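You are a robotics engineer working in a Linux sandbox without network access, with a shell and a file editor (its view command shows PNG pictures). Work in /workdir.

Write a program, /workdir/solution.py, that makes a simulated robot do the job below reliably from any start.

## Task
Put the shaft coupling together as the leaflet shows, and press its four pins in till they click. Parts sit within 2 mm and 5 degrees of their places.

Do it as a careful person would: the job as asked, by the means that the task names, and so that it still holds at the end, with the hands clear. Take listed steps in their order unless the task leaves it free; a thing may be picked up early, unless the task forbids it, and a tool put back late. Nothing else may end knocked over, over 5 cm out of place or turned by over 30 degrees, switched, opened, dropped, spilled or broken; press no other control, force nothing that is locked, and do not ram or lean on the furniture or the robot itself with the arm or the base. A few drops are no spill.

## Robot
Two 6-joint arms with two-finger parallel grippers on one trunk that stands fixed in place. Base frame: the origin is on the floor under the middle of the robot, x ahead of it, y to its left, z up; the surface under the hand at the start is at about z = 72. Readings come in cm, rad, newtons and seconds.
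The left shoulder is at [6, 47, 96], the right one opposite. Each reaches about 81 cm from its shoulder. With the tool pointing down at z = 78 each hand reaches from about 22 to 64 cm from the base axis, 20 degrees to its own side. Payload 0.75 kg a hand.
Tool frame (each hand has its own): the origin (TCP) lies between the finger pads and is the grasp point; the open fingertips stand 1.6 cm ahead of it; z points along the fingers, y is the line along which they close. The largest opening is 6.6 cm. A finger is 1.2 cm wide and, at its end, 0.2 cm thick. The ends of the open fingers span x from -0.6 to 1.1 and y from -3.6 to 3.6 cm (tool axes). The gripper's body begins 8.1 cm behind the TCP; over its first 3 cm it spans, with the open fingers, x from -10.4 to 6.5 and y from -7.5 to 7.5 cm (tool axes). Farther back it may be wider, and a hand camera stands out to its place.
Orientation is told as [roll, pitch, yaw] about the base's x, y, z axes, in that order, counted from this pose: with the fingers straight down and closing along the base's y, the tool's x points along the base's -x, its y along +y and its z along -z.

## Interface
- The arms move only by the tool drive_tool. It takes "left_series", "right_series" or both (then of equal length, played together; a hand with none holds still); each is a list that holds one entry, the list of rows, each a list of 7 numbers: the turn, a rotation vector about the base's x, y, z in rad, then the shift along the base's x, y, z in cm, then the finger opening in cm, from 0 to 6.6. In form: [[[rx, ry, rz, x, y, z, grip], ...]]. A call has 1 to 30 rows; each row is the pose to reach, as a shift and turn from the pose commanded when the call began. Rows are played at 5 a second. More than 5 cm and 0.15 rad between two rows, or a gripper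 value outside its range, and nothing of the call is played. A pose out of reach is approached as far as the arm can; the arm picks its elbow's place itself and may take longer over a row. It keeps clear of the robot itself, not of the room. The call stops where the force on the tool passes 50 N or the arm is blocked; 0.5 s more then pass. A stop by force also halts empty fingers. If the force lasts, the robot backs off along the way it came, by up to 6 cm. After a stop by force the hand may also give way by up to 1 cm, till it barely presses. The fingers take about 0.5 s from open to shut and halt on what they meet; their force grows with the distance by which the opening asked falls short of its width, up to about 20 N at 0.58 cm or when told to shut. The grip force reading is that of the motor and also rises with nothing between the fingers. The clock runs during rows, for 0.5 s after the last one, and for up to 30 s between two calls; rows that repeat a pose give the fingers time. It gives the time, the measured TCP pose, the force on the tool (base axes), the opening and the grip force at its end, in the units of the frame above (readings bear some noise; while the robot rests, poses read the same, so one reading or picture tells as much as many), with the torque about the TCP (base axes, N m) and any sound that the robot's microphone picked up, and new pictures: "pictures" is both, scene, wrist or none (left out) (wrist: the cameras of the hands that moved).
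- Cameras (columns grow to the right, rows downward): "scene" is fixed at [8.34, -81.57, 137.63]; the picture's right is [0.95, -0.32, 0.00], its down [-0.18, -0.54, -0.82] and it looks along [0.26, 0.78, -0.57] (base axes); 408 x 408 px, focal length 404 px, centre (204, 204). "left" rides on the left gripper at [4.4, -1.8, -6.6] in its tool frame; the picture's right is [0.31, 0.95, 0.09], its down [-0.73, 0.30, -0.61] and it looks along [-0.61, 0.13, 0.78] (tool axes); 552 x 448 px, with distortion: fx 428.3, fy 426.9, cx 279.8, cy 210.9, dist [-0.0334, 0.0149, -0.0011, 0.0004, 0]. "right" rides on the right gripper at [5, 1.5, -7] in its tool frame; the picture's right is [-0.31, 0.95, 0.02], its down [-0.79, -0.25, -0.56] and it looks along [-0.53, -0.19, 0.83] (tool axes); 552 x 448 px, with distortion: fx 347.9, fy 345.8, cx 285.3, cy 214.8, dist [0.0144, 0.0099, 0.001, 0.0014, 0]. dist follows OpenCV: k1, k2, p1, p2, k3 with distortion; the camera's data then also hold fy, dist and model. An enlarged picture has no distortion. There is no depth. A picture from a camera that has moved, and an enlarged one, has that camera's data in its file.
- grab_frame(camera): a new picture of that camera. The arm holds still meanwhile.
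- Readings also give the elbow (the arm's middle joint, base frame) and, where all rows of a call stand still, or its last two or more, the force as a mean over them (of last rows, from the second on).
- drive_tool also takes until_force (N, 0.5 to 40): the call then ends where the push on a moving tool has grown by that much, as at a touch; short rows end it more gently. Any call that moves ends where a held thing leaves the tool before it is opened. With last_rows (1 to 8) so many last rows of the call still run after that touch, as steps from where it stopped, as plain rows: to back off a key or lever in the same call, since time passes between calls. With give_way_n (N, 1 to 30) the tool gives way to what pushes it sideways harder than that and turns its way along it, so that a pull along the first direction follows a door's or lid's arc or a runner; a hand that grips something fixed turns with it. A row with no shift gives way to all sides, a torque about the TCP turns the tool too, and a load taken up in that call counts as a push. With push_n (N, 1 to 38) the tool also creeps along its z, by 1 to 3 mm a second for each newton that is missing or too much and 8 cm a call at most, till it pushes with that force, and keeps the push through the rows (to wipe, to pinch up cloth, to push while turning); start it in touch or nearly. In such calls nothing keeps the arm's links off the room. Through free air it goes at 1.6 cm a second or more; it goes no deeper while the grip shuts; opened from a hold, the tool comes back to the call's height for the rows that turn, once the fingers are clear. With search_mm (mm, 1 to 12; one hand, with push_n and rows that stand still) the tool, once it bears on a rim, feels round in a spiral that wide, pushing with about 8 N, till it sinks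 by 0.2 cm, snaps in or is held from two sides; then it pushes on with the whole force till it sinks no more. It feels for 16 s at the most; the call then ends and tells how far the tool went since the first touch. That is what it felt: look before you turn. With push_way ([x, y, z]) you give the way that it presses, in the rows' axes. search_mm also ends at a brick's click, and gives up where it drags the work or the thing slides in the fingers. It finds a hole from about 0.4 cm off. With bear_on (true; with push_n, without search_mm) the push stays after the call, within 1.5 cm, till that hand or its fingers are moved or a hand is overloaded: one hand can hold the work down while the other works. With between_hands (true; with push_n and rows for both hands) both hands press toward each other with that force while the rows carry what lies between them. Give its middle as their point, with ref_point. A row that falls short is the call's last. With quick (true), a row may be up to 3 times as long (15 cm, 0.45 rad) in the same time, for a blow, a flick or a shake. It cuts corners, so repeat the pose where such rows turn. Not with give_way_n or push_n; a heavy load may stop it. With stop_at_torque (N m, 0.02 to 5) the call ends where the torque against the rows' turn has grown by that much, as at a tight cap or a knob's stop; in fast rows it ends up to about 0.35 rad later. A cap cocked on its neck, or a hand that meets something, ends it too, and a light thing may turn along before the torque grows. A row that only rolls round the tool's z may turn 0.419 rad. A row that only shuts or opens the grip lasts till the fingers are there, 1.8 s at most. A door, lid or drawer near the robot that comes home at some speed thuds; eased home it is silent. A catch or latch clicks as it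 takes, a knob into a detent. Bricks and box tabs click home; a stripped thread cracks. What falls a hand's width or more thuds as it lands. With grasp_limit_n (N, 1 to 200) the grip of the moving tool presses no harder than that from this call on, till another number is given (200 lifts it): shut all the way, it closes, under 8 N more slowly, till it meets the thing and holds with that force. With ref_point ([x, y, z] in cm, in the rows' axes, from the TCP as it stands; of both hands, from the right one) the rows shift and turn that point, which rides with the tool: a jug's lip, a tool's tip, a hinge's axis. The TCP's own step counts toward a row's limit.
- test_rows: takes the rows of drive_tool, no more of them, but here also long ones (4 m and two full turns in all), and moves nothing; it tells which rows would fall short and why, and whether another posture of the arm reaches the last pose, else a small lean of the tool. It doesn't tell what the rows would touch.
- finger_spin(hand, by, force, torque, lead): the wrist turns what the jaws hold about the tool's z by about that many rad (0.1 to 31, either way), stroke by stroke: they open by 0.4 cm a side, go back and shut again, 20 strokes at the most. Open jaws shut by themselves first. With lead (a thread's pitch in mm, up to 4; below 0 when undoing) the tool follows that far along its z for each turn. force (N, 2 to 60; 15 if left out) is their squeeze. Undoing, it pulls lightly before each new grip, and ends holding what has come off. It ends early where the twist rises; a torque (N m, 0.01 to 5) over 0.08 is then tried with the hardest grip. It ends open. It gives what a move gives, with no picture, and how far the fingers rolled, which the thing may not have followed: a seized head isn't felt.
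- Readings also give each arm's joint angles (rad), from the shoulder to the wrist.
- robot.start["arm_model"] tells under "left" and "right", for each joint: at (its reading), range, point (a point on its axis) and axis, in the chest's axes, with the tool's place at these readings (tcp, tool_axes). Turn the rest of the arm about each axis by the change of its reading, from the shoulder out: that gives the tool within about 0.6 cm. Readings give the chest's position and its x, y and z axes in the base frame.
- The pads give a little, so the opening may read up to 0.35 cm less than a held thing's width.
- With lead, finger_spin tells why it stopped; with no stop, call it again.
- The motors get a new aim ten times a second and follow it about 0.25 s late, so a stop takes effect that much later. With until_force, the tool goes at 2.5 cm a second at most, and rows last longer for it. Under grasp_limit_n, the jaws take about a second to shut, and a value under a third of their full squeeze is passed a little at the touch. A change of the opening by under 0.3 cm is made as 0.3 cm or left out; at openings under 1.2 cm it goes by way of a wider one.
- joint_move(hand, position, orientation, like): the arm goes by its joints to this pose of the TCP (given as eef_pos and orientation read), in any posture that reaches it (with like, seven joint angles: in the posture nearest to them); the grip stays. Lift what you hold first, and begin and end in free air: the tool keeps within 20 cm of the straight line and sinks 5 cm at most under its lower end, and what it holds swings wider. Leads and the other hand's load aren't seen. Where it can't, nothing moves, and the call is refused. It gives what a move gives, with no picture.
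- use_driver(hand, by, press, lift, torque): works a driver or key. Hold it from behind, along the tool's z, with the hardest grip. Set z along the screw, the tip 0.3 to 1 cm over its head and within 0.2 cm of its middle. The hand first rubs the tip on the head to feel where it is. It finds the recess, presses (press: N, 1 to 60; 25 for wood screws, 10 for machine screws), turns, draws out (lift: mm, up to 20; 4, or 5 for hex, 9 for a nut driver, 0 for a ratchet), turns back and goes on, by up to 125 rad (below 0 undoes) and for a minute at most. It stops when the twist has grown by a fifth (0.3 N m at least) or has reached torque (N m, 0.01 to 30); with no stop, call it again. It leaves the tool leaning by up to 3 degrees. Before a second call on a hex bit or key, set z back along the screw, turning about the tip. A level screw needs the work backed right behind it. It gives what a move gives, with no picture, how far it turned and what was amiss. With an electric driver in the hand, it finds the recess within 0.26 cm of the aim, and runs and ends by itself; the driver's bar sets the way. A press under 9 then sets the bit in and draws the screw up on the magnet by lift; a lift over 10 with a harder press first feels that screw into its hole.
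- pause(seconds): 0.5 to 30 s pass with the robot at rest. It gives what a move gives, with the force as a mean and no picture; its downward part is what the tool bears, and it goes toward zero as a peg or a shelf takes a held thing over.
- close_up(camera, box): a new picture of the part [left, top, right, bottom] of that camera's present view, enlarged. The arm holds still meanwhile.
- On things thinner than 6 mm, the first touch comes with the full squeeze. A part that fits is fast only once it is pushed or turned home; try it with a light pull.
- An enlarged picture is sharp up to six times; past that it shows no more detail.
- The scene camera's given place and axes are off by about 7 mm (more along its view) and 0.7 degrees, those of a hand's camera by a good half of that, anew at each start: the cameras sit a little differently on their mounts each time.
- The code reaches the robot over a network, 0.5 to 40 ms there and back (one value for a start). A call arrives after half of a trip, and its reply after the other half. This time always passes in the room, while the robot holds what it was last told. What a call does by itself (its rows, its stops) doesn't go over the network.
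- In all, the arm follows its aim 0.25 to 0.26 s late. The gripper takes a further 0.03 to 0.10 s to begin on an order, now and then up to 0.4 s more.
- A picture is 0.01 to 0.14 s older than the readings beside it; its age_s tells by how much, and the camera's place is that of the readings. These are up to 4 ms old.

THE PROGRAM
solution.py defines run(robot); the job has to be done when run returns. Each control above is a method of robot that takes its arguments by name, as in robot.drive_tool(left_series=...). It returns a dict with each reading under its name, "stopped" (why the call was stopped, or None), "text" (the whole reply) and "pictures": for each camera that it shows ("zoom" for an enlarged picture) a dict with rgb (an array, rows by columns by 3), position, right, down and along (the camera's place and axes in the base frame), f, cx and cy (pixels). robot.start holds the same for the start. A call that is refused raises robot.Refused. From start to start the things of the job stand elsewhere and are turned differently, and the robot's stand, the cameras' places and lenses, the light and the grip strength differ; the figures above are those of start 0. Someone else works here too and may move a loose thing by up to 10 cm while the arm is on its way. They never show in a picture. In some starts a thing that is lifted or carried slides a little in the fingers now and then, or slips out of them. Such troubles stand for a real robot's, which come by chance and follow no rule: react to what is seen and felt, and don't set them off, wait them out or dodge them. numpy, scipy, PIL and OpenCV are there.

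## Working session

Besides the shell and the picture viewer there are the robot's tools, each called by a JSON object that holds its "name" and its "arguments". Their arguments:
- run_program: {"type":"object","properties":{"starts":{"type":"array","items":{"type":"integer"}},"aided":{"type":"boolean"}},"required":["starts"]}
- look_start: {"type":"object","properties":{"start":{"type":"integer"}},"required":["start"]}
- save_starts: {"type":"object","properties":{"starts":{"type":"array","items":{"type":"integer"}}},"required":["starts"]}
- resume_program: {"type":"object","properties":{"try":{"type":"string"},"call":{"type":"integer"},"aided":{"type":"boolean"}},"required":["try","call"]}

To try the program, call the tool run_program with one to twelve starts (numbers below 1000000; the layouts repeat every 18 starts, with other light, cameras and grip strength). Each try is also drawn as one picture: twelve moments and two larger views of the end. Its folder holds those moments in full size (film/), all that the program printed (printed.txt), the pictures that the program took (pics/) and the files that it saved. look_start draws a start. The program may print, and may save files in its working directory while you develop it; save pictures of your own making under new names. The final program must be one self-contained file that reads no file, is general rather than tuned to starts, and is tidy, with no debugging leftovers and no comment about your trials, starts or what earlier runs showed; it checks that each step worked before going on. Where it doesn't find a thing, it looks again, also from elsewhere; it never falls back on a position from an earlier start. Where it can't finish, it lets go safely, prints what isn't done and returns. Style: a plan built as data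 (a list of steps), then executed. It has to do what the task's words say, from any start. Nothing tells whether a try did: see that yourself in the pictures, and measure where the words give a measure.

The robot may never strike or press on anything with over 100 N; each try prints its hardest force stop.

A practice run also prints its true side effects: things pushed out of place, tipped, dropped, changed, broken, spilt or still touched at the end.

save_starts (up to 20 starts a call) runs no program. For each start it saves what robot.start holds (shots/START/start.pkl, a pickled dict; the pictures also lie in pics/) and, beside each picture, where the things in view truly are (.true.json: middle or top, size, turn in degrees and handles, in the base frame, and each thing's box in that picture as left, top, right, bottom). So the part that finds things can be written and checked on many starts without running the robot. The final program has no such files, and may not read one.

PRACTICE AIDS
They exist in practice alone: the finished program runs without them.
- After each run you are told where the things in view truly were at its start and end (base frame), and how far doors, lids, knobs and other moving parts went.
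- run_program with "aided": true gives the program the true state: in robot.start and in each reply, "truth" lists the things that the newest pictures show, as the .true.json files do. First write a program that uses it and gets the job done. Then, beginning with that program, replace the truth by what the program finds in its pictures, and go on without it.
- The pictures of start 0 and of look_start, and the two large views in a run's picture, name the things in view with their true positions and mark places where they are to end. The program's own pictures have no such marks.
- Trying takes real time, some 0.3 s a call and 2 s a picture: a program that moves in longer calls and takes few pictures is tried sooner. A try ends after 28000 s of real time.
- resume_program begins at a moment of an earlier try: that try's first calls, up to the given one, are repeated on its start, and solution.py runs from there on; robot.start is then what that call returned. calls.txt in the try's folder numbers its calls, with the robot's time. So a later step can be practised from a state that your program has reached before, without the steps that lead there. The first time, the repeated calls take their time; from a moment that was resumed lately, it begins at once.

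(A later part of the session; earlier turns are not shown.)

{"name": "resume_program", "arguments": {"try": "063_start217", "call": 713, "aided": true}}

```text
start 217: the program ran to its end; ended at 828 s after 10 calls; force stops 0; side effects: none; picture: runs/064_start217/film.png
truly, at the start (base frame, cm): coupling half middle [45.5, 3.8, 76.8], turned 149.0 degrees; coupling hub middle [46.3, -18.5, 75.3], turned -132.0 degrees; rubber bush middle [33.2, -12.2, 74.2], turned -73.0 degrees; rubber bush middle [35.3, -16.8, 74.2], turned -8.0 degrees; rubber bush middle [35.6, -21.9, 74.2], turned -97.0 degrees; rubber bush middle [35.3, -25.7, 74.2], turned -62.0 degrees; coupling pin middle [36.5, 28.9, 75.3], turned 140.0 degrees; coupling pin middle [38.6, 20.2, 75.3], turned 86.0 degrees; coupling pin middle [42.5, 34.2, 75.3], turned -115.0 degrees; coupling pin middle [47.7, 22.6, 75.3], turned 110.0 degrees; coupling pin tray middle [41.0, 28.0, 73.9], turned -74.0 degrees; flapped carton near flap middle [61.5, 12.3, 83.0], turned to 180.6 degrees (shut 0.0, open 186.0); coupling bush tray middle [40.0, -19.4, 73.6], turned -88.0 degrees; steel sleeve middle [67.3, 34.0, 79.6], turned 82.0 degrees; rusty steel sleeve middle [70.4, 35.2, 82.2], turned -123.0 degrees; steel sleeve middle [67.8, 37.1, 79.6], turned 28.0 degrees
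truly, at the end (base frame, cm): coupling half middle [35.2, 0.8, 76.8], turned 146.0 degrees; coupling hub middle [35.2, 0.7, 79.8], turned -124.0 degrees; coupling pin middle [38.6, 1.4, 78.2], turned 162.0 degrees; coupling pin middle [34.5, 4.2, 78.2], turned 70.0 degrees; coupling pin middle [35.9, -2.7, 78.2], turned -154.0 degrees; coupling pin middle [31.8, 0.1, 78.2], turned 136.0 degrees; coupling bush tray middle [39.9, -19.4, 73.6], turned -88.0 degrees; flapped carton near flap middle [61.5, 12.3, 83.0], turned to 180.6 degrees (shut 0.0, open 186.0); coupling pin tray middle [41.0, 28.0, 73.9], turned -74.0 degrees; shaft coupling leaflet middle [66.0, -21.5, 86.2], turned -85.0 degrees
truly, parts that move: flapped carton near flap turns from 0 (shut) to 186 (open) degrees: 180.6 at the start, 180.6 to 180.6 on the way, 180.6 at the end; flapped carton right flap turns from 0 (shut) to 178 (open) degrees: 178 at the start, 178 to 178 on the way, 178 at the end
coupling half [35.2, 0.8, 76.8] 146.0 0
coupling hub [35.2, 0.7, 79.8] -124.0 0
rubber bush [35.9, -2.7, 76.9] -69.0 0
rubber bush [31.8, 0.1, 76.9] -5.0 0
rubber bush [38.7, 1.4, 76.9] -82.0 0
rubber bush [34.6, 4.2, 76.9] -39.0 0
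coupling pin [38.6, 1.4, 78.2] 162.0 0
coupling pin [34.5, 4.2, 78.2] 70.0 0
coupling pin [35.9, -2.7, 78.2] -154.0 0
coupling pin [31.8, 0.1, 78.2] 136.0 0
```

{"name": "resume_program", "arguments": {"try": "060_start207", "call": 712, "aided": true}}

```text
start 207: the program ran to its end; ended at 792 s after 10 calls; force stops 0; side effects: none; picture: runs/065_start207/film.png
truly, at the start (base frame, cm): coupling half middle [44.7, -3.9, 75.2], turned 137.0 degrees; coupling hub middle [51.0, 23.5, 73.8], turned 84.0 degrees; rubber bush middle [42.5, 31.7, 72.7], turned -146.0 degrees; rubber bush middle [39.5, 25.5, 72.7], turned 171.0 degrees; rubber bush middle [37.3, 21.5, 72.7], turned -115.0 degrees; rubber bush middle [37.5, 14.7, 72.7], turned 71.0 degrees; coupling pin middle [35.8, -23.1, 73.8], turned 119.0 degrees; coupling pin middle [31.7, -29.6, 73.8], turned 49.0 degrees; coupling pin middle [45.0, -26.4, 73.8], turned 66.0 degrees; coupling pin middle [41.8, -37.3, 73.8], turned 82.0 degrees; coupling pin tray middle [40.2, -29.0, 72.4], turned -121.0 degrees; coupling bush tray middle [45.7, 23.4, 72.1], turned -100.0 degrees; flapped carton near flap middle [68.5, -2.1, 83.5], turned to 163.9 degrees (shut 0.0, open 186.0); shaft coupling leaflet middle [67.7, -35.2, 84.7], turned -98.0 degrees; flapped carton right flap middle [81.1, -16.1, 82.1], turned to 178.0 degrees (shut 0.0, open 178.0)
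truly, at the end (base frame, cm): coupling half middle [35.0, 0.4, 75.2], turned 140.0 degrees; coupling hub middle [35.0, 0.5, 78.3], turned 49.0 degrees; coupling pin middle [35.3, -3.0, 76.7], turned 158.0 degrees; coupling pin middle [38.5, 0.7, 76.7], turned 35.0 degrees; coupling pin middle [31.5, 0.2, 76.7], turned 65.0 degrees; coupling pin middle [34.7, 3.9, 76.7], turned 137.0 degrees; coupling pin tray middle [40.2, -29.0, 72.4], turned -121.0 degrees; coupling bush tray middle [45.7, 23.4, 72.1], turned -100.0 degrees; shaft coupling leaflet middle [67.7, -35.2, 84.7], turned -98.0 degrees; flapped carton near flap middle [68.5, -2.1, 83.5], turned to 163.9 degrees (shut 0.0, open 186.0)
truly, parts that move: flapped carton near flap turns from 0 (shut) to 186 (open) degrees: 163.9 at the start, 163.9 to 163.9 on the way, 163.9 at the end; flapped carton right flap turns from 0 (shut) to 178 (open) degrees: 178 at the start, 178 to 178 on the way, 178 at the end
coupling half [35.0, 0.4, 75.2] 140.0 0
coupling hub [35.0, 0.5, 78.3] 49.0 0
rubber bush [38.5, 0.7, 75.4] -167.0 0
rubber bush [35.3, -3.0, 75.4] 144.0 0
rubber bush [31.5, 0.2, 75.4] -116.0 0
rubber bush [34.7, 4.0, 75.4] 59.0 0
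coupling pin [35.3, -3.0, 76.7] 158.0 0
coupling pin [38.5, 0.7, 76.7] 35.0 0
coupling pin [31.5, 0.2, 76.7] 65.0 0
coupling pin [34.7, 3.9, 76.7] 137.0 0
```

```bash
cd /workdir && cp final_063.py solution.py && cmp solution.py runs/063_start217/solution.py && echo restored
```

```text
restored
```

{"name": "run_program", "arguments": {"starts": [220,221,222,223,224,225,226,227,228,229]}}

```text
start 220: the program ran to its end; ended at 803 s after 722 calls; force stops 0; side effects: none; picture: runs/066_start220/film.png
truly, at the start (base frame, cm): coupling half middle [44.3, -1.0, 76.7], turned -72.0 degrees; coupling hub middle [32.2, -21.7, 75.2], turned -162.0 degrees; rubber bush middle [42.9, -32.3, 74.1], turned -117.0 degrees; rubber bush middle [40.8, -24.0, 74.1], turned -139.0 degrees; rubber bush middle [44.0, -19.7, 74.1], turned 67.0 degrees; rubber bush middle [40.8, -15.0, 74.1], turned 122.0 degrees; coupling pin middle [40.2, 27.4, 75.2], turned -56.0 degrees; coupling pin middle [40.8, 19.5, 75.2], turned -101.0 degrees; coupling pin middle [50.9, 24.8, 75.2], turned -174.0 degrees; coupling pin middle [50.9, 15.9, 75.2], turned 177.0 degrees; coupling bush tray middle [37.1, -22.8, 73.5], turned 88.0 degrees; coupling pin tray middle [46.7, 22.3, 73.8], turned -93.0 degrees; flapped carton near flap middle [66.2, 0.8, 83.2], turned to 177.7 degrees (shut 0.0, open 186.0); shaft coupling leaflet middle [65.1, -32.7, 86.1], turned -98.0 degrees
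truly, at the end (base frame, cm): coupling half middle [35.4, -1.0, 76.7], turned -73.0 degrees; coupling hub middle [35.4, -1.0, 79.7], turned -163.0 degrees; rubber bush middle [32.4, 0.6, 76.8], turned 139.0 degrees; coupling pin middle [38.5, -2.6, 78.1], turned -75.0 degrees; coupling pin middle [37.1, 2.1, 78.1], turned -163.0 degrees; coupling pin middle [33.8, -4.1, 78.1], turned 119.0 degrees; coupling pin middle [32.3, 0.6, 78.1], turned 164.0 degrees; coupling bush tray middle [37.1, -22.8, 73.5], turned 88.0 degrees; coupling pin tray middle [46.7, 22.4, 73.8], turned -93.0 degrees; shaft coupling leaflet middle [65.1, -32.7, 86.1], turned -98.0 degrees
truly, parts that move: flapped carton near flap turns from 0 (shut) to 186 (open) degrees: 177.7 at the start, 177.7 to 177.7 on the way, 177.7 at the end; flapped carton right flap turns from 0 (shut) to 178 (open) degrees: 165.8 at the start, 165.8 to 165.8 on the way, 165.8 at the end
set bush 3 into the coupling half: the bush is not where it was
The coupling is put together.

start 221: the program ran to its end; ended at 819 s after 720 calls; force stops 0; side effects: none; picture: runs/066_start221/film.png
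truly, at the start (base frame, cm): coupling half middle [54.7, -7.8, 75.7], turned 102.0 degrees; coupling hub middle [50.8, 14.1, 74.3], turned 50.0 degrees; rubber bush middle [43.3, 21.6, 73.2], turned -156.0 degrees; rubber bush middle [39.0, 17.0, 73.2], turned -159.0 degrees; rubber bush middle [39.8, 9.9, 73.2], turned 106.0 degrees; rubber bush middle [37.7, 7.0, 73.2], turned -106.0 degrees; coupling pin middle [39.3, -23.3, 74.3], turned 81.0 degrees; coupling pin middle [43.0, -31.1, 74.3], turned 59.0 degrees; coupling pin middle [50.2, -25.5, 74.3], turned 162.0 degrees; coupling pin middle [52.8, -30.2, 74.3], turned 108.0 degrees; coupling pin tray middle [46.1, -28.0, 72.9], turned -84.0 degrees; coupling bush tray middle [47.1, 14.4, 72.6], turned -98.0 degrees
truly, at the end (base frame, cm): coupling half middle [35.0, -3.2, 75.7], turned 96.0 degrees; coupling hub middle [35.0, -3.2, 78.7], turned 6.0 degrees; rubber bush middle [37.7, -5.4, 75.8], turned 179.0 degrees; rubber bush middle [32.2, -1.0, 75.8], turned -179.0 degrees; rubber bush middle [37.1, -0.5, 75.8], turned 73.0 degrees; rubber bush middle [32.8, -6.0, 75.8], turned -142.0 degrees; coupling pin middle [32.8, -6.0, 77.2], turned 105.0 degrees; coupling pin middle [37.2, -0.5, 77.2], turned 93.0 degrees; coupling pin middle [37.7, -5.4, 77.1], turned -102.0 degrees; coupling pin middle [32.3, -1.0, 77.1], turned -142.0 degrees; coupling pin tray middle [46.1, -28.0, 72.9], turned -84.0 degrees; coupling bush tray middle [47.1, 14.4, 72.6], turned -98.0 degrees
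truly, parts that move: flapped carton near flap turns from 0 (shut) to 186 (open) degrees: 173.5 at the start, 173.5 to 173.5 on the way, 173.5 at the end; flapped carton right flap turns from 0 (shut) to 178 (open) degrees: 171.7 at the start, 171.7 to 171.7 on the way, 171.7 at the end
bring the coupling half within reach of both hands: the coupling half is not where it was
The coupling is put together.

start 222: the program ran to its end; ended at 949 s after 810 calls; force stops 0; side effects: none; picture: runs/066_start222/film.png
truly, at the start (base frame, cm): coupling half middle [49.9, -8.1, 76.2], turned -56.0 degrees; coupling hub middle [55.5, -36.9, 74.8], turned 38.0 degrees; rubber bush middle [43.0, -27.3, 73.7], turned 67.0 degrees; rubber bush middle [45.6, -34.0, 73.7], turned -48.0 degrees; rubber bush middle [43.8, -38.9, 73.7], turned -147.0 degrees; rubber bush middle [43.5, -44.1, 73.7], turned 38.0 degrees; coupling pin middle [45.1, 21.5, 74.8], turned -160.0 degrees; coupling pin middle [45.3, 11.9, 74.8], turned -138.0 degrees; coupling pin middle [54.8, 23.6, 74.8], turned 85.0 degrees; coupling pin middle [55.1, 13.9, 74.8], turned -144.0 degrees; coupling bush tray middle [50.9, -35.7, 73.1], turned -90.0 degrees; shaft coupling leaflet middle [77.9, -32.6, 85.6], turned -84.0 degrees; coupling pin tray middle [51.6, 17.0, 73.4], turned -81.0 degrees; flapped carton near flap middle [73.1, 1.1, 83.7], turned to 170.2 degrees (shut 0.0, open 186.0)
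truly, at the end (base frame, cm): coupling half middle [39.9, -2.1, 76.2], turned -59.0 degrees; coupling hub middle [39.9, -2.1, 79.2], turned 122.0 degrees; rubber bush middle [36.5, -1.3, 76.3], turned -32.0 degrees; coupling pin middle [43.3, -2.9, 77.6], turned -169.0 degrees; coupling pin middle [40.8, 1.3, 77.6], turned 174.0 degrees; coupling pin middle [39.1, -5.5, 77.6], turned 16.0 degrees; coupling pin middle [36.5, -1.3, 77.6], turned -148.0 degrees; coupling bush tray middle [50.9, -35.7, 73.1], turned -90.0 degrees; coupling pin tray middle [51.6, 16.9, 73.4], turned -81.0 degrees
truly, parts that move: flapped carton near flap turns from 0 (shut) to 186 (open) degrees: 170.2 at the start, 170.2 to 170.2 on the way, 170.2 at the end; flapped carton left flap turns from 0 (shut) to 130 (open) degrees: 125.7 at the start, 125.7 to 125.7 on the way, 125.7 at the end
set pin 1 into the hub: the pin does not enter its hole
The coupling is put together.

start 223: the program ran to its end; ended at 792 s after 717 calls; force stops 0; side effects: none; picture: runs/066_start223/film.png
truly, at the start (base frame, cm): coupling half middle [45.1, -5.2, 76.0], turned 52.0 degrees; coupling hub middle [42.2, 20.2, 74.5], turned 5.0 degrees; rubber bush middle [31.4, 30.4, 73.4], turned -138.0 degrees; rubber bush middle [32.7, 23.5, 73.4], turned -154.0 degrees; rubber bush middle [31.4, 19.5, 73.4], turned 148.0 degrees; rubber bush middle [31.0, 12.4, 73.4], turned 21.0 degrees; coupling pin middle [32.0, -25.5, 74.5], turned 122.0 degrees; coupling pin middle [33.7, -35.5, 74.5], turned -118.0 degrees; coupling pin middle [39.8, -25.7, 74.5], turned 110.0 degrees; coupling pin middle [40.0, -33.7, 74.5], turned -47.0 degrees; coupling pin tray middle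 [36.1, -31.8, 73.1], turned -89.0 degrees; flapped carton near flap middle [61.8, -3.0, 82.4], turned to 178.6 degrees (shut 0.0, open 186.0); coupling bush tray middle [37.0, 20.2, 72.8], turned -100.0 degrees; shaft coupling leaflet middle [63.5, -36.4, 85.4], turned -92.0 degrees; flapped carton right flap middle [75.5, -16.0, 83.8], turned to 162.1 degrees (shut 0.0, open 178.0); crumpled plastic bag middle [77.2, -6.0, 84.4]
truly, at the end (base frame, cm): coupling half middle [35.8, 0.3, 76.0], turned 58.0 degrees; coupling hub middle [35.8, 0.3, 79.0], turned -32.0 degrees; rubber bush middle [35.0, 3.7, 76.1], turned 19.0 degrees; coupling pin middle [36.6, -3.1, 77.4], turned 161.0 degrees; coupling pin middle [35.1, 3.7, 77.4], turned -60.0 degrees; coupling pin middle [32.4, -0.5, 77.4], turned 105.0 degrees; coupling pin middle [39.3, 1.1, 77.4], turned -36.0 degrees; coupling pin tray middle [36.1, -31.8, 73.1], turned -89.0 degrees; coupling bush tray middle [37.0, 20.2, 72.8], turned -100.0 degrees; shaft coupling leaflet middle [63.5, -36.4, 85.4], turned -92.0 degrees
truly, parts that move: flapped carton near flap turns from 0 (shut) to 186 (open) degrees: 178.6 at the start, 178.6 to 178.6 on the way, 178.6 at the end; flapped carton right flap turns from 0 (shut) to 178 (open) degrees: 162.1 at the start, 162.1 to 162.1 on the way, 162.1 at the end; flapped carton left flap turns from 0 (shut) to 130 (open) degrees: 116.8 at the start, 116.8 to 116.8 on the way, 116.8 at the end
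The coupling is put together.

start 224: the program ran to its end; ended at 857 s after 849 calls; force stops 0; side effects: none; picture: runs/066_start224/film.png
truly, at the start (base frame, cm): coupling half middle [42.1, -4.8, 75.9], turned -20.0 degrees; coupling hub middle [36.6, -24.9, 74.5], turned 24.0 degrees; rubber bush middle [26.2, -18.5, 73.4], turned -156.0 degrees; rubber bush middle [25.1, -22.1, 73.4], turned 48.0 degrees; rubber bush middle [22.5, -28.9, 73.4], turned 145.0 degrees; rubber bush middle [24.2, -33.4, 73.4], turned 178.0 degrees; coupling pin middle [30.9, 22.6, 74.5], turned -112.0 degrees; coupling pin middle [32.0, 13.6, 74.5], turned 110.0 degrees; coupling pin middle [37.6, 23.3, 74.5], turned -170.0 degrees; coupling pin middle [40.5, 16.7, 74.5], turned -85.0 degrees; coupling bush tray middle [30.4, -26.5, 72.8], turned -93.0 degrees; coupling pin tray middle [35.9, 18.6, 73.1], turned -83.0 degrees; flapped carton near flap middle [59.0, -3.7, 82.4], turned to 178.3 degrees (shut 0.0, open 186.0); shaft coupling leaflet middle [60.2, -36.6, 85.4], turned -97.0 degrees; flapped carton right flap middle [72.2, -17.4, 83.4], turned to 168.1 degrees (shut 0.0, open 178.0); steel sleeve middle [66.0, 22.0, 78.7], turned 70.0 degrees
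truly, at the end (base frame, cm): coupling half middle [33.8, 1.0, 75.9], turned -24.0 degrees; coupling hub middle [33.8, 0.9, 78.9], turned 66.0 degrees; coupling pin middle [35.0, -2.3, 77.3], turned -127.0 degrees; coupling pin middle [30.5, -0.3, 77.3], turned 168.0 degrees; coupling pin middle [37.0, 2.2, 77.3], turned -130.0 degrees; coupling pin middle [32.5, 4.2, 77.3], turned -95.0 degrees; coupling bush tray middle [30.4, -26.5, 72.8], turned -93.0 degrees; shaft coupling leaflet middle [60.2, -36.6, 85.4], turned -97.0 degrees; coupling pin tray middle [35.9, 18.6, 73.1], turned -83.0 degrees; steel sleeve middle [67.3, 35.8, 79.0], turned 70.0 degrees; steel sleeve middle [66.4, 62.2, 92.7], turned -79.0 degrees; steel sleeve middle [67.5, 61.0, 94.6], turned 61.0 degrees; steel sleeve middle [65.3, 29.5, 77.2], turned -110.0 degrees; steel sleeve middle [68.4, 33.2, 79.6], turned 16.0 degrees; steel sleeve middle [71.1, 55.6, 91.1], turned -41.0 degrees; steel sleeve middle [71.3, 57.0, 93.2], turned -40.0 degrees
truly, parts that move: flapped carton near flap turns from 0 (shut) to 186 (open) degrees: 178.3 at the start, 178.3 to 178.3 on the way, 178.3 at the end; flapped carton right flap turns from 0 (shut) to 178 (open) degrees: 168.1 at the start, 168.1 to 168.1 on the way, 168.1 at the end; flapped carton left flap turns from 0 (shut) to 130 (open) degrees: 114.4 at the start, 114.4 to 114.4 on the way, 114.4 at the end
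The coupling is put together.

start 225: the program ran to its end; ended at 822 s after 730 calls; force stops 0; side effects: none; picture: runs/066_start225/film.png
truly, at the start (base frame, cm): coupling half middle [44.7, -3.9, 75.2], turned 137.0 degrees; coupling hub middle [51.0, 23.5, 73.8], turned 84.0 degrees; rubber bush middle [42.5, 31.7, 72.7], turned -146.0 degrees; rubber bush middle [39.5, 25.5, 72.7], turned 171.0 degrees; rubber bush middle [37.3, 21.5, 72.7], turned -115.0 degrees; rubber bush middle [37.5, 14.7, 72.7], turned 71.0 degrees; coupling pin middle [35.8, -23.1, 73.8], turned 119.0 degrees; coupling pin middle [31.7, -29.6, 73.8], turned 49.0 degrees; coupling pin middle [45.0, -26.4, 73.8], turned 66.0 degrees; coupling pin middle [41.8, -37.3, 73.8], turned 82.0 degrees; coupling pin tray middle [40.2, -29.0, 72.4], turned -121.0 degrees; coupling bush tray middle [45.7, 23.3, 72.1], turned -100.0 degrees; flapped carton near flap middle [68.5, -2.1, 83.5], turned to 163.9 degrees (shut 0.0, open 186.0)
truly, at the end (base frame, cm): coupling half middle [36.7, -0.3, 75.2], turned 139.0 degrees; coupling hub middle [36.7, -0.3, 78.3], turned 49.0 degrees; rubber bush middle [36.4, 3.1, 75.4], turned 57.0 degrees; coupling pin middle [36.9, -3.8, 76.7], turned 157.0 degrees; coupling pin middle [40.2, 0.0, 76.7], turned 34.0 degrees; coupling pin middle [33.2, -0.6, 76.7], turned 64.0 degrees; coupling pin middle [36.4, 3.2, 76.7], turned 148.0 degrees; coupling pin tray middle [40.2, -29.0, 72.4], turned -121.0 degrees; coupling bush tray middle [45.7, 23.4, 72.1], turned -100.0 degrees; shaft coupling leaflet middle [67.7, -35.2, 84.7], turned -98.0 degrees
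truly, parts that move: flapped carton near flap turns from 0 (shut) to 186 (open) degrees: 163.9 at the start, 163.9 to 163.9 on the way, 163.9 at the end; flapped carton right flap turns from 0 (shut) to 178 (open) degrees: 178 at the start, 178 to 178 on the way, 178 at the end
bring the coupling half within reach of both hands: the coupling half is not where it was
The coupling is put together.

start 226: the program ran to its end; ended at 812 s after 723 calls; force stops 0; side effects: none; picture: runs/066_start226/film.png
truly, at the start (base frame, cm): coupling half middle [32.6, -10.3, 75.9], turned 29.0 degrees; coupling hub middle [43.4, 17.8, 74.5], turned -115.0 degrees; rubber bush middle [30.1, 26.3, 73.4], turned -1.0 degrees; rubber bush middle [30.3, 20.4, 73.4], turned -168.0 degrees; rubber bush middle [31.6, 15.6, 73.4], turned -5.0 degrees; rubber bush middle [32.1, 5.3, 73.4], turned 29.0 degrees; coupling pin middle [27.4, -29.1, 74.5], turned -154.0 degrees; coupling pin middle [26.7, -40.1, 74.5], turned -24.0 degrees; coupling pin middle [34.2, -31.0, 74.5], turned 14.0 degrees; coupling pin middle [35.9, -39.9, 74.5], turned 35.0 degrees; coupling bush tray middle [36.9, 16.4, 72.8], turned -86.0 degrees; flapped carton near flap middle [57.9, -5.9, 82.1], turned to 181.1 degrees (shut 0.0, open 186.0); coupling pin tray middle [31.8, -33.7, 73.1], turned -91.0 degrees; steel sleeve middle [64.6, 18.0, 78.8], turned 84.0 degrees; shaft coupling leaflet middle [60.5, -39.5, 85.4], turned -94.0 degrees; steel sleeve middle [65.0, 21.1, 78.8], turned 31.0 degrees
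truly, at the end (base frame, cm): coupling half middle [29.4, -2.6, 75.9], turned 26.0 degrees; coupling hub middle [29.4, -2.6, 79.0], turned -153.0 degrees; rubber bush middle [30.6, 0.7, 76.1], turned 46.0 degrees; coupling pin middle [28.3, -5.9, 77.4], turned -132.0 degrees; coupling pin middle [32.7, -3.7, 77.4], turned -44.0 degrees; coupling pin middle [26.1, -1.5, 77.4], turned -18.0 degrees; coupling pin middle [30.5, 0.7, 77.4], turned 80.0 degrees; coupling pin tray middle [31.8, -33.7, 73.1], turned -90.0 degrees; steel sleeve middle [44.5, 57.0, 73.3], turned -126.0 degrees; shaft coupling leaflet middle [60.5, -39.5, 85.4], turned -94.0 degrees; coupling bush tray middle [36.9, 16.4, 72.8], turned -86.0 degrees; steel sleeve middle [64.2, 29.5, 79.7], turned 31.0 degrees; steel sleeve middle [62.2, 25.0, 77.2], turned -96.0 degrees; steel sleeve middle [66.6, 24.1, 81.2], turned -134.0 degrees; steel sleeve middle [62.9, 22.3, 76.0], turned -6.0 degrees; steel sleeve middle [66.3, 25.1, 79.0], turned 2.0 degrees
truly, parts that move: flapped carton near flap turns from 0 (shut) to 186 (open) degrees: 181.1 at the start, 181.1 to 181.1 on the way, 181.1 at the end; flapped carton left flap turns from 0 (shut) to 130 (open) degrees: 123.2 at the start, 123.2 to 123.2 on the way, 123.2 at the end; flapped carton right flap turns from 0 (shut) to 178 (open) degrees: 168.5 at the start, 168.5 to 168.5 on the way, 168.5 at the end
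The coupling is put together.

start 227: the program ran to its end; ended at 767 s after 734 calls; force stops 0; side effects: none; picture: runs/066_start227/film.png
truly, at the start (base frame, cm): coupling half middle [35.1, -3.5, 75.5], turned 151.0 degrees; coupling hub middle [39.8, -23.4, 74.1], turned -50.0 degrees; rubber bush middle [28.8, -13.5, 73.0], turned 8.0 degrees; rubber bush middle [30.6, -20.3, 73.0], turned 91.0 degrees; rubber bush middle [29.1, -25.5, 73.0], turned -124.0 degrees; rubber bush middle [31.8, -30.7, 73.0], turned 48.0 degrees; coupling pin middle [22.9, 24.2, 74.1], turned -90.0 degrees; coupling pin middle [24.5, 14.9, 74.1], turned -154.0 degrees; coupling pin middle [32.9, 15.9, 74.1], turned 78.0 degrees; coupling bush tray middle [35.7, -22.2, 72.4], turned -83.0 degrees; flapped carton near flap middle [57.7, 6.6, 81.1], turned to 186.0 degrees (shut 0.0, open 186.0); coupling pin tray middle [28.0, 22.4, 72.7], turned -83.0 degrees; shaft coupling leaflet middle [62.8, -26.3, 85.0], turned -82.0 degrees; rusty steel sleeve middle [56.9, 30.4, 81.0], turned -111.0 degrees; steel sleeve middle [55.0, 35.0, 80.8], turned -125.0 degrees; steel sleeve middle [50.5, 35.1, 76.8], turned -86.0 degrees
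truly, at the end (base frame, cm): coupling half middle [33.3, 0.5, 75.5], turned 153.0 degrees; coupling hub middle [33.3, 0.5, 78.6], turned -27.0 degrees; coupling pin middle [36.6, 1.6, 77.0], turned -80.0 degrees; coupling pin middle [32.2, 3.8, 77.0], turned -175.0 degrees; coupling pin middle [34.4, -2.8, 77.0], turned 64.0 degrees; steel sleeve middle [49.6, 41.7, 78.7], turned 94.0 degrees; steel sleeve middle [51.7, 39.8, 79.2], turned 40.0 degrees; steel sleeve middle [50.5, 35.1, 76.8], turned -86.0 degrees; steel sleeve middle [55.0, 35.0, 80.8], turned -125.0 degrees; steel sleeve middle [52.2, 40.0, 76.5], turned 20.0 degrees; steel sleeve middle [54.5, 35.8, 78.6], turned 12.0 degrees; coupling pin tray middle [28.0, 22.5, 72.7], turned -83.0 degrees; steel sleeve middle [54.0, 31.7, 78.4], turned 40.0 degrees; steel sleeve middle [51.6, 32.5, 75.6], turned 4.0 degrees; coupling bush tray middle [35.7, -22.2, 72.4], turned -83.0 degrees; steel sleeve middle [54.9, 37.8, 76.8], turned 8.0 degrees
truly, parts that move: flapped carton near flap turns from 0 (shut) to 186 (open) degrees: 186 at the start, 186 to 186 on the way, 186 at the end; flapped carton right flap turns from 0 (shut) to 178 (open) degrees: 168.7 at the start, 168.7 to 168.7 on the way, 168.7 at the end
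The coupling is put together.

start 228: the program ran to its end; ended at 723 s after 694 calls; force stops 0; side effects: none; picture: runs/066_start228/film.png
truly, at the start (base frame, cm): coupling half middle [44.2, -1.1, 75.5], turned 70.0 degrees; coupling hub middle [30.3, -26.9, 74.0], turned 134.0 degrees; rubber bush middle [41.3, -37.6, 72.9], turned -171.0 degrees; rubber bush middle [42.3, -32.8, 72.9], turned -158.0 degrees; rubber bush middle [41.7, -26.7, 72.9], turned -44.0 degrees; rubber bush middle [42.0, -21.8, 72.9], turned -105.0 degrees; coupling pin middle [39.8, 15.6, 74.0], turned -36.0 degrees; coupling pin middle [40.4, 25.7, 74.0], turned -66.0 degrees; coupling pin middle [31.3, 14.7, 74.0], turned -102.0 degrees; coupling pin middle [30.6, 23.3, 74.0], turned -176.0 degrees; coupling bush tray middle [36.4, -27.9, 72.3], turned 88.0 degrees; shaft coupling leaflet middle [61.0, -35.8, 84.9], turned -91.0 degrees; flapped carton near flap middle [60.3, -2.5, 82.7], turned to 172.4 degrees (shut 0.0, open 186.0); coupling pin tray middle [36.2, 21.0, 72.6], turned 93.0 degrees; flapped carton right flap middle [74.2, -15.1, 83.6], turned to 156.8 degrees (shut 0.0, open 178.0); crumpled plastic bag middle [75.6, -5.2, 83.9]
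truly, at the end (base frame, cm): coupling half middle [34.4, 1.1, 75.5], turned 70.0 degrees; coupling hub middle [34.4, 1.1, 78.5], turned 160.0 degrees; coupling pin middle [37.6, 2.6, 76.9], turned 10.0 degrees; coupling pin middle [31.3, -0.4, 76.9], turned -27.0 degrees; coupling pin middle [33.0, 4.3, 76.9], turned -108.0 degrees; coupling pin middle [35.9, -2.1, 76.9], turned 170.0 degrees; coupling bush tray middle [36.4, -27.9, 72.3], turned 88.0 degrees; coupling pin tray middle [36.1, 21.0, 72.6], turned 94.0 degrees; shaft coupling leaflet middle [61.0, -35.8, 84.9], turned -91.0 degrees; steel sleeve middle [61.3, 33.9, 78.6], turned 93.0 degrees; steel sleeve middle [63.3, 32.0, 79.2], turned 40.0 degrees; steel sleeve middle [43.7, 66.5, 72.8], turned -30.0 degrees; steel sleeve middle [62.1, 27.4, 76.7], turned -87.0 degrees; steel sleeve middle [66.5, 27.2, 80.7], turned -125.0 degrees; steel sleeve middle [66.1, 28.1, 78.5], turned 11.0 degrees; steel sleeve middle [63.2, 24.8, 75.5], turned 3.0 degrees
truly, parts that move: flapped carton near flap turns from 0 (shut) to 186 (open) degrees: 172.4 at the start, 172.4 to 172.4 on the way, 172.4 at the end; flapped carton right flap turns from 0 (shut) to 178 (open) degrees: 156.8 at the start, 156.8 to 156.8 on the way, 156.8 at the end
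bring the coupling half within reach of both hands: the coupling half is not where it was
The coupling is put together.

start 229: the program ran to its end; ended at 838 s after 735 calls; force stops 0; side effects: none; picture: runs/066_start229/film.png
truly, at the start (base frame, cm): coupling half middle [47.1, -15.3, 75.9], turned -12.0 degrees; coupling hub middle [43.6, 8.0, 74.5], turned -30.0 degrees; rubber bush middle [33.5, 18.4, 73.4], turned 39.0 degrees; rubber bush middle [34.5, 10.7, 73.4], turned 116.0 degrees; rubber bush middle [33.0, 6.6, 73.4], turned -31.0 degrees; rubber bush middle [34.2, 3.0, 73.4], turned 105.0 degrees; coupling pin middle [31.9, -37.5, 74.5], turned -77.0 degrees; coupling pin middle [32.9, -45.5, 74.5], turned -148.0 degrees; coupling pin middle [41.2, -36.5, 74.5], turned -72.0 degrees; coupling pin middle [42.5, -46.1, 74.5], turned 150.0 degrees; coupling bush tray middle [40.6, 9.3, 72.8], turned -88.0 degrees; coupling pin tray middle [38.6, -43.0, 73.1], turned -90.0 degrees; flapped carton near flap middle [64.3, -9.2, 81.4], turned to 186.0 degrees (shut 0.0, open 186.0); steel sleeve middle [64.2, 17.5, 78.7], turned 46.0 degrees; steel sleeve middle [61.8, 22.7, 77.5], turned 50.0 degrees; rusty steel sleeve middle [67.4, 16.6, 81.3], turned -159.0 degrees
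truly, at the end (base frame, cm): coupling half middle [29.6, -8.5, 75.9], turned -15.0 degrees; coupling hub middle [29.6, -8.5, 78.9], turned -15.0 degrees; rubber bush middle [26.5, -10.3, 76.0], turned -110.0 degrees; rubber bush middle [31.3, -11.5, 76.0], turned 101.0 degrees; rubber bush middle [27.8, -5.5, 76.0], turned 95.0 degrees; coupling pin middle [31.4, -11.5, 77.3], turned 2.0 degrees; coupling pin middle [27.8, -5.5, 77.3], turned -42.0 degrees; coupling pin middle [26.6, -10.3, 77.3], turned -40.0 degrees; coupling pin middle [32.6, -6.7, 77.3], turned -166.0 degrees; coupling pin tray middle [38.6, -43.0, 73.1], turned -90.0 degrees; shaft coupling leaflet middle [65.8, -43.2, 85.3], turned -90.0 degrees; coupling bush tray middle [40.6, 9.3, 72.8], turned -88.0 degrees
truly, parts that move: flapped carton near flap turns from 0 (shut) to 186 (open) degrees: 186 at the start, 186 to 186 on the way, 186 at the end
The coupling is put together.
```

```bash
cd /workdir && cmp solution.py final_063.py && cp runs/064_start217/solution.py solution.py
```

```text
(no output)
```

{"name": "resume_program", "arguments": {"try": "066_start227", "call": 734, "aided": true}}

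```text
start 227: the program ran to its end; ended at 775 s after 10 calls; force stops 0; side effects: none; picture: runs/067_start227/film.png
truly, at the start (base frame, cm): coupling half middle [35.1, -3.5, 75.5], turned 151.0 degrees; coupling hub middle [39.8, -23.4, 74.1], turned -50.0 degrees; rubber bush middle [28.8, -13.5, 73.0], turned 8.0 degrees; rubber bush middle [30.6, -20.3, 73.0], turned 91.0 degrees; rubber bush middle [29.1, -25.5, 73.0], turned -124.0 degrees; rubber bush middle [31.8, -30.7, 73.0], turned 48.0 degrees; coupling pin middle [22.9, 24.2, 74.1], turned -90.0 degrees; coupling pin middle [24.5, 14.9, 74.1], turned -154.0 degrees; coupling pin middle [32.9, 15.9, 74.1], turned 78.0 degrees; coupling bush tray middle [35.7, -22.2, 72.4], turned -83.0 degrees; flapped carton near flap middle [57.7, 6.6, 81.1], turned to 186.0 degrees (shut 0.0, open 186.0); coupling pin tray middle [28.0, 22.4, 72.7], turned -83.0 degrees; shaft coupling leaflet middle [62.8, -26.3, 85.0], turned -82.0 degrees; rusty steel sleeve middle [56.9, 30.4, 81.0], turned -111.0 degrees; steel sleeve middle [55.0, 35.0, 80.8], turned -125.0 degrees; steel sleeve middle [50.5, 35.1, 76.8], turned -86.0 degrees
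truly, at the end (base frame, cm): coupling half middle [33.3, 0.5, 75.5], turned 153.0 degrees; coupling hub middle [33.3, 0.5, 78.6], turned -27.0 degrees; coupling pin middle [36.6, 1.6, 77.0], turned -80.0 degrees; coupling pin middle [32.2, 3.8, 77.0], turned -175.0 degrees; coupling pin middle [30.0, -0.6, 77.0], turned 6.0 degrees; coupling pin middle [34.4, -2.8, 77.0], turned 64.0 degrees; coupling bush tray middle [35.7, -22.2, 72.4], turned -83.0 degrees; flapped carton near flap middle [57.7, 6.6, 81.1], turned to 186.0 degrees (shut 0.0, open 186.0); coupling pin tray middle [28.0, 22.5, 72.7], turned -83.0 degrees; shaft coupling leaflet middle [62.8, -26.3, 85.0], turned -82.0 degrees; rusty steel sleeve middle [56.9, 30.4, 81.0], turned -111.0 degrees; steel sleeve middle [54.0, 31.7, 78.4], turned 40.0 degrees
truly, parts that move: flapped carton near flap turns from 0 (shut) to 186 (open) degrees: 186 at the start, 186 to 186 on the way, 186 at the end; flapped carton right flap turns from 0 (shut) to 178 (open) degrees: 168.7 at the start, 168.7 to 168.7 on the way, 168.7 at the end
coupling half [33.3, 0.5, 75.5] 153.0 0
coupling hub [33.3, 0.5, 78.6] -27.0 0
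rubber bush [34.4, -2.8, 75.7] 12.0 0
rubber bush [30.0, -0.5, 75.7] 110.0 0
rubber bush [36.6, 1.6, 75.7] -105.0 0
rubber bush [32.2, 3.9, 75.7] 81.0 0
coupling pin [36.6, 1.6, 77.0] -80.0 0
coupling pin [32.2, 3.8, 77.0] -175.0 0
coupling pin [30.0, -0.6, 77.0] 6.0 0
coupling pin [34.4, -2.8, 77.0] 64.0 1
```

```bash
cd /workdir && cp final_063.py solution.py && cmp solution.py runs/066_start229/solution.py && echo restored && python3 lint.py solution.py x && grep -c "truth\|DEBUG\|open(" solution.py; tail -28 solution.py
```

```text
restored
unused set()
long []
0

@dataclass(frozen=True)
class Step:
    aim: str
    action: object
    arguments: tuple = ()


PLAN = [
    Step("find the parts", Job.survey),
    Step("bring the coupling half within reach of both hands", Job.bring_near),
    *(Step(f"set bush {count} into the coupling half", Job.set_in, (BUSHES, count)) for count in (1, 2, 3, 4)),
    Step("press the bushes home", Job.press_home, (BUSHES,)),
    Step("put the hub on the shaft, its holes over the bushes", Job.mount_hub),
    *(Step(f"set pin {count} into the hub", Job.set_in, (PINS, count)) for count in (1, 2, 3, 4)),
    Step("press the pins in till they click", Job.press_home, (PINS,)),
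    Step("take the hands away", Job.clear_hands),
]


def run(robot):
    job = Job(robot)
    for index, step in enumerate(PLAN):
        if not job.carry_out(step):
            job.carry_out(PLAN[-1])
            print("Not done:", "; ".join(step.aim for step in PLAN[index:-1] or [step]))
            return
    print("The coupling is put together.")
```

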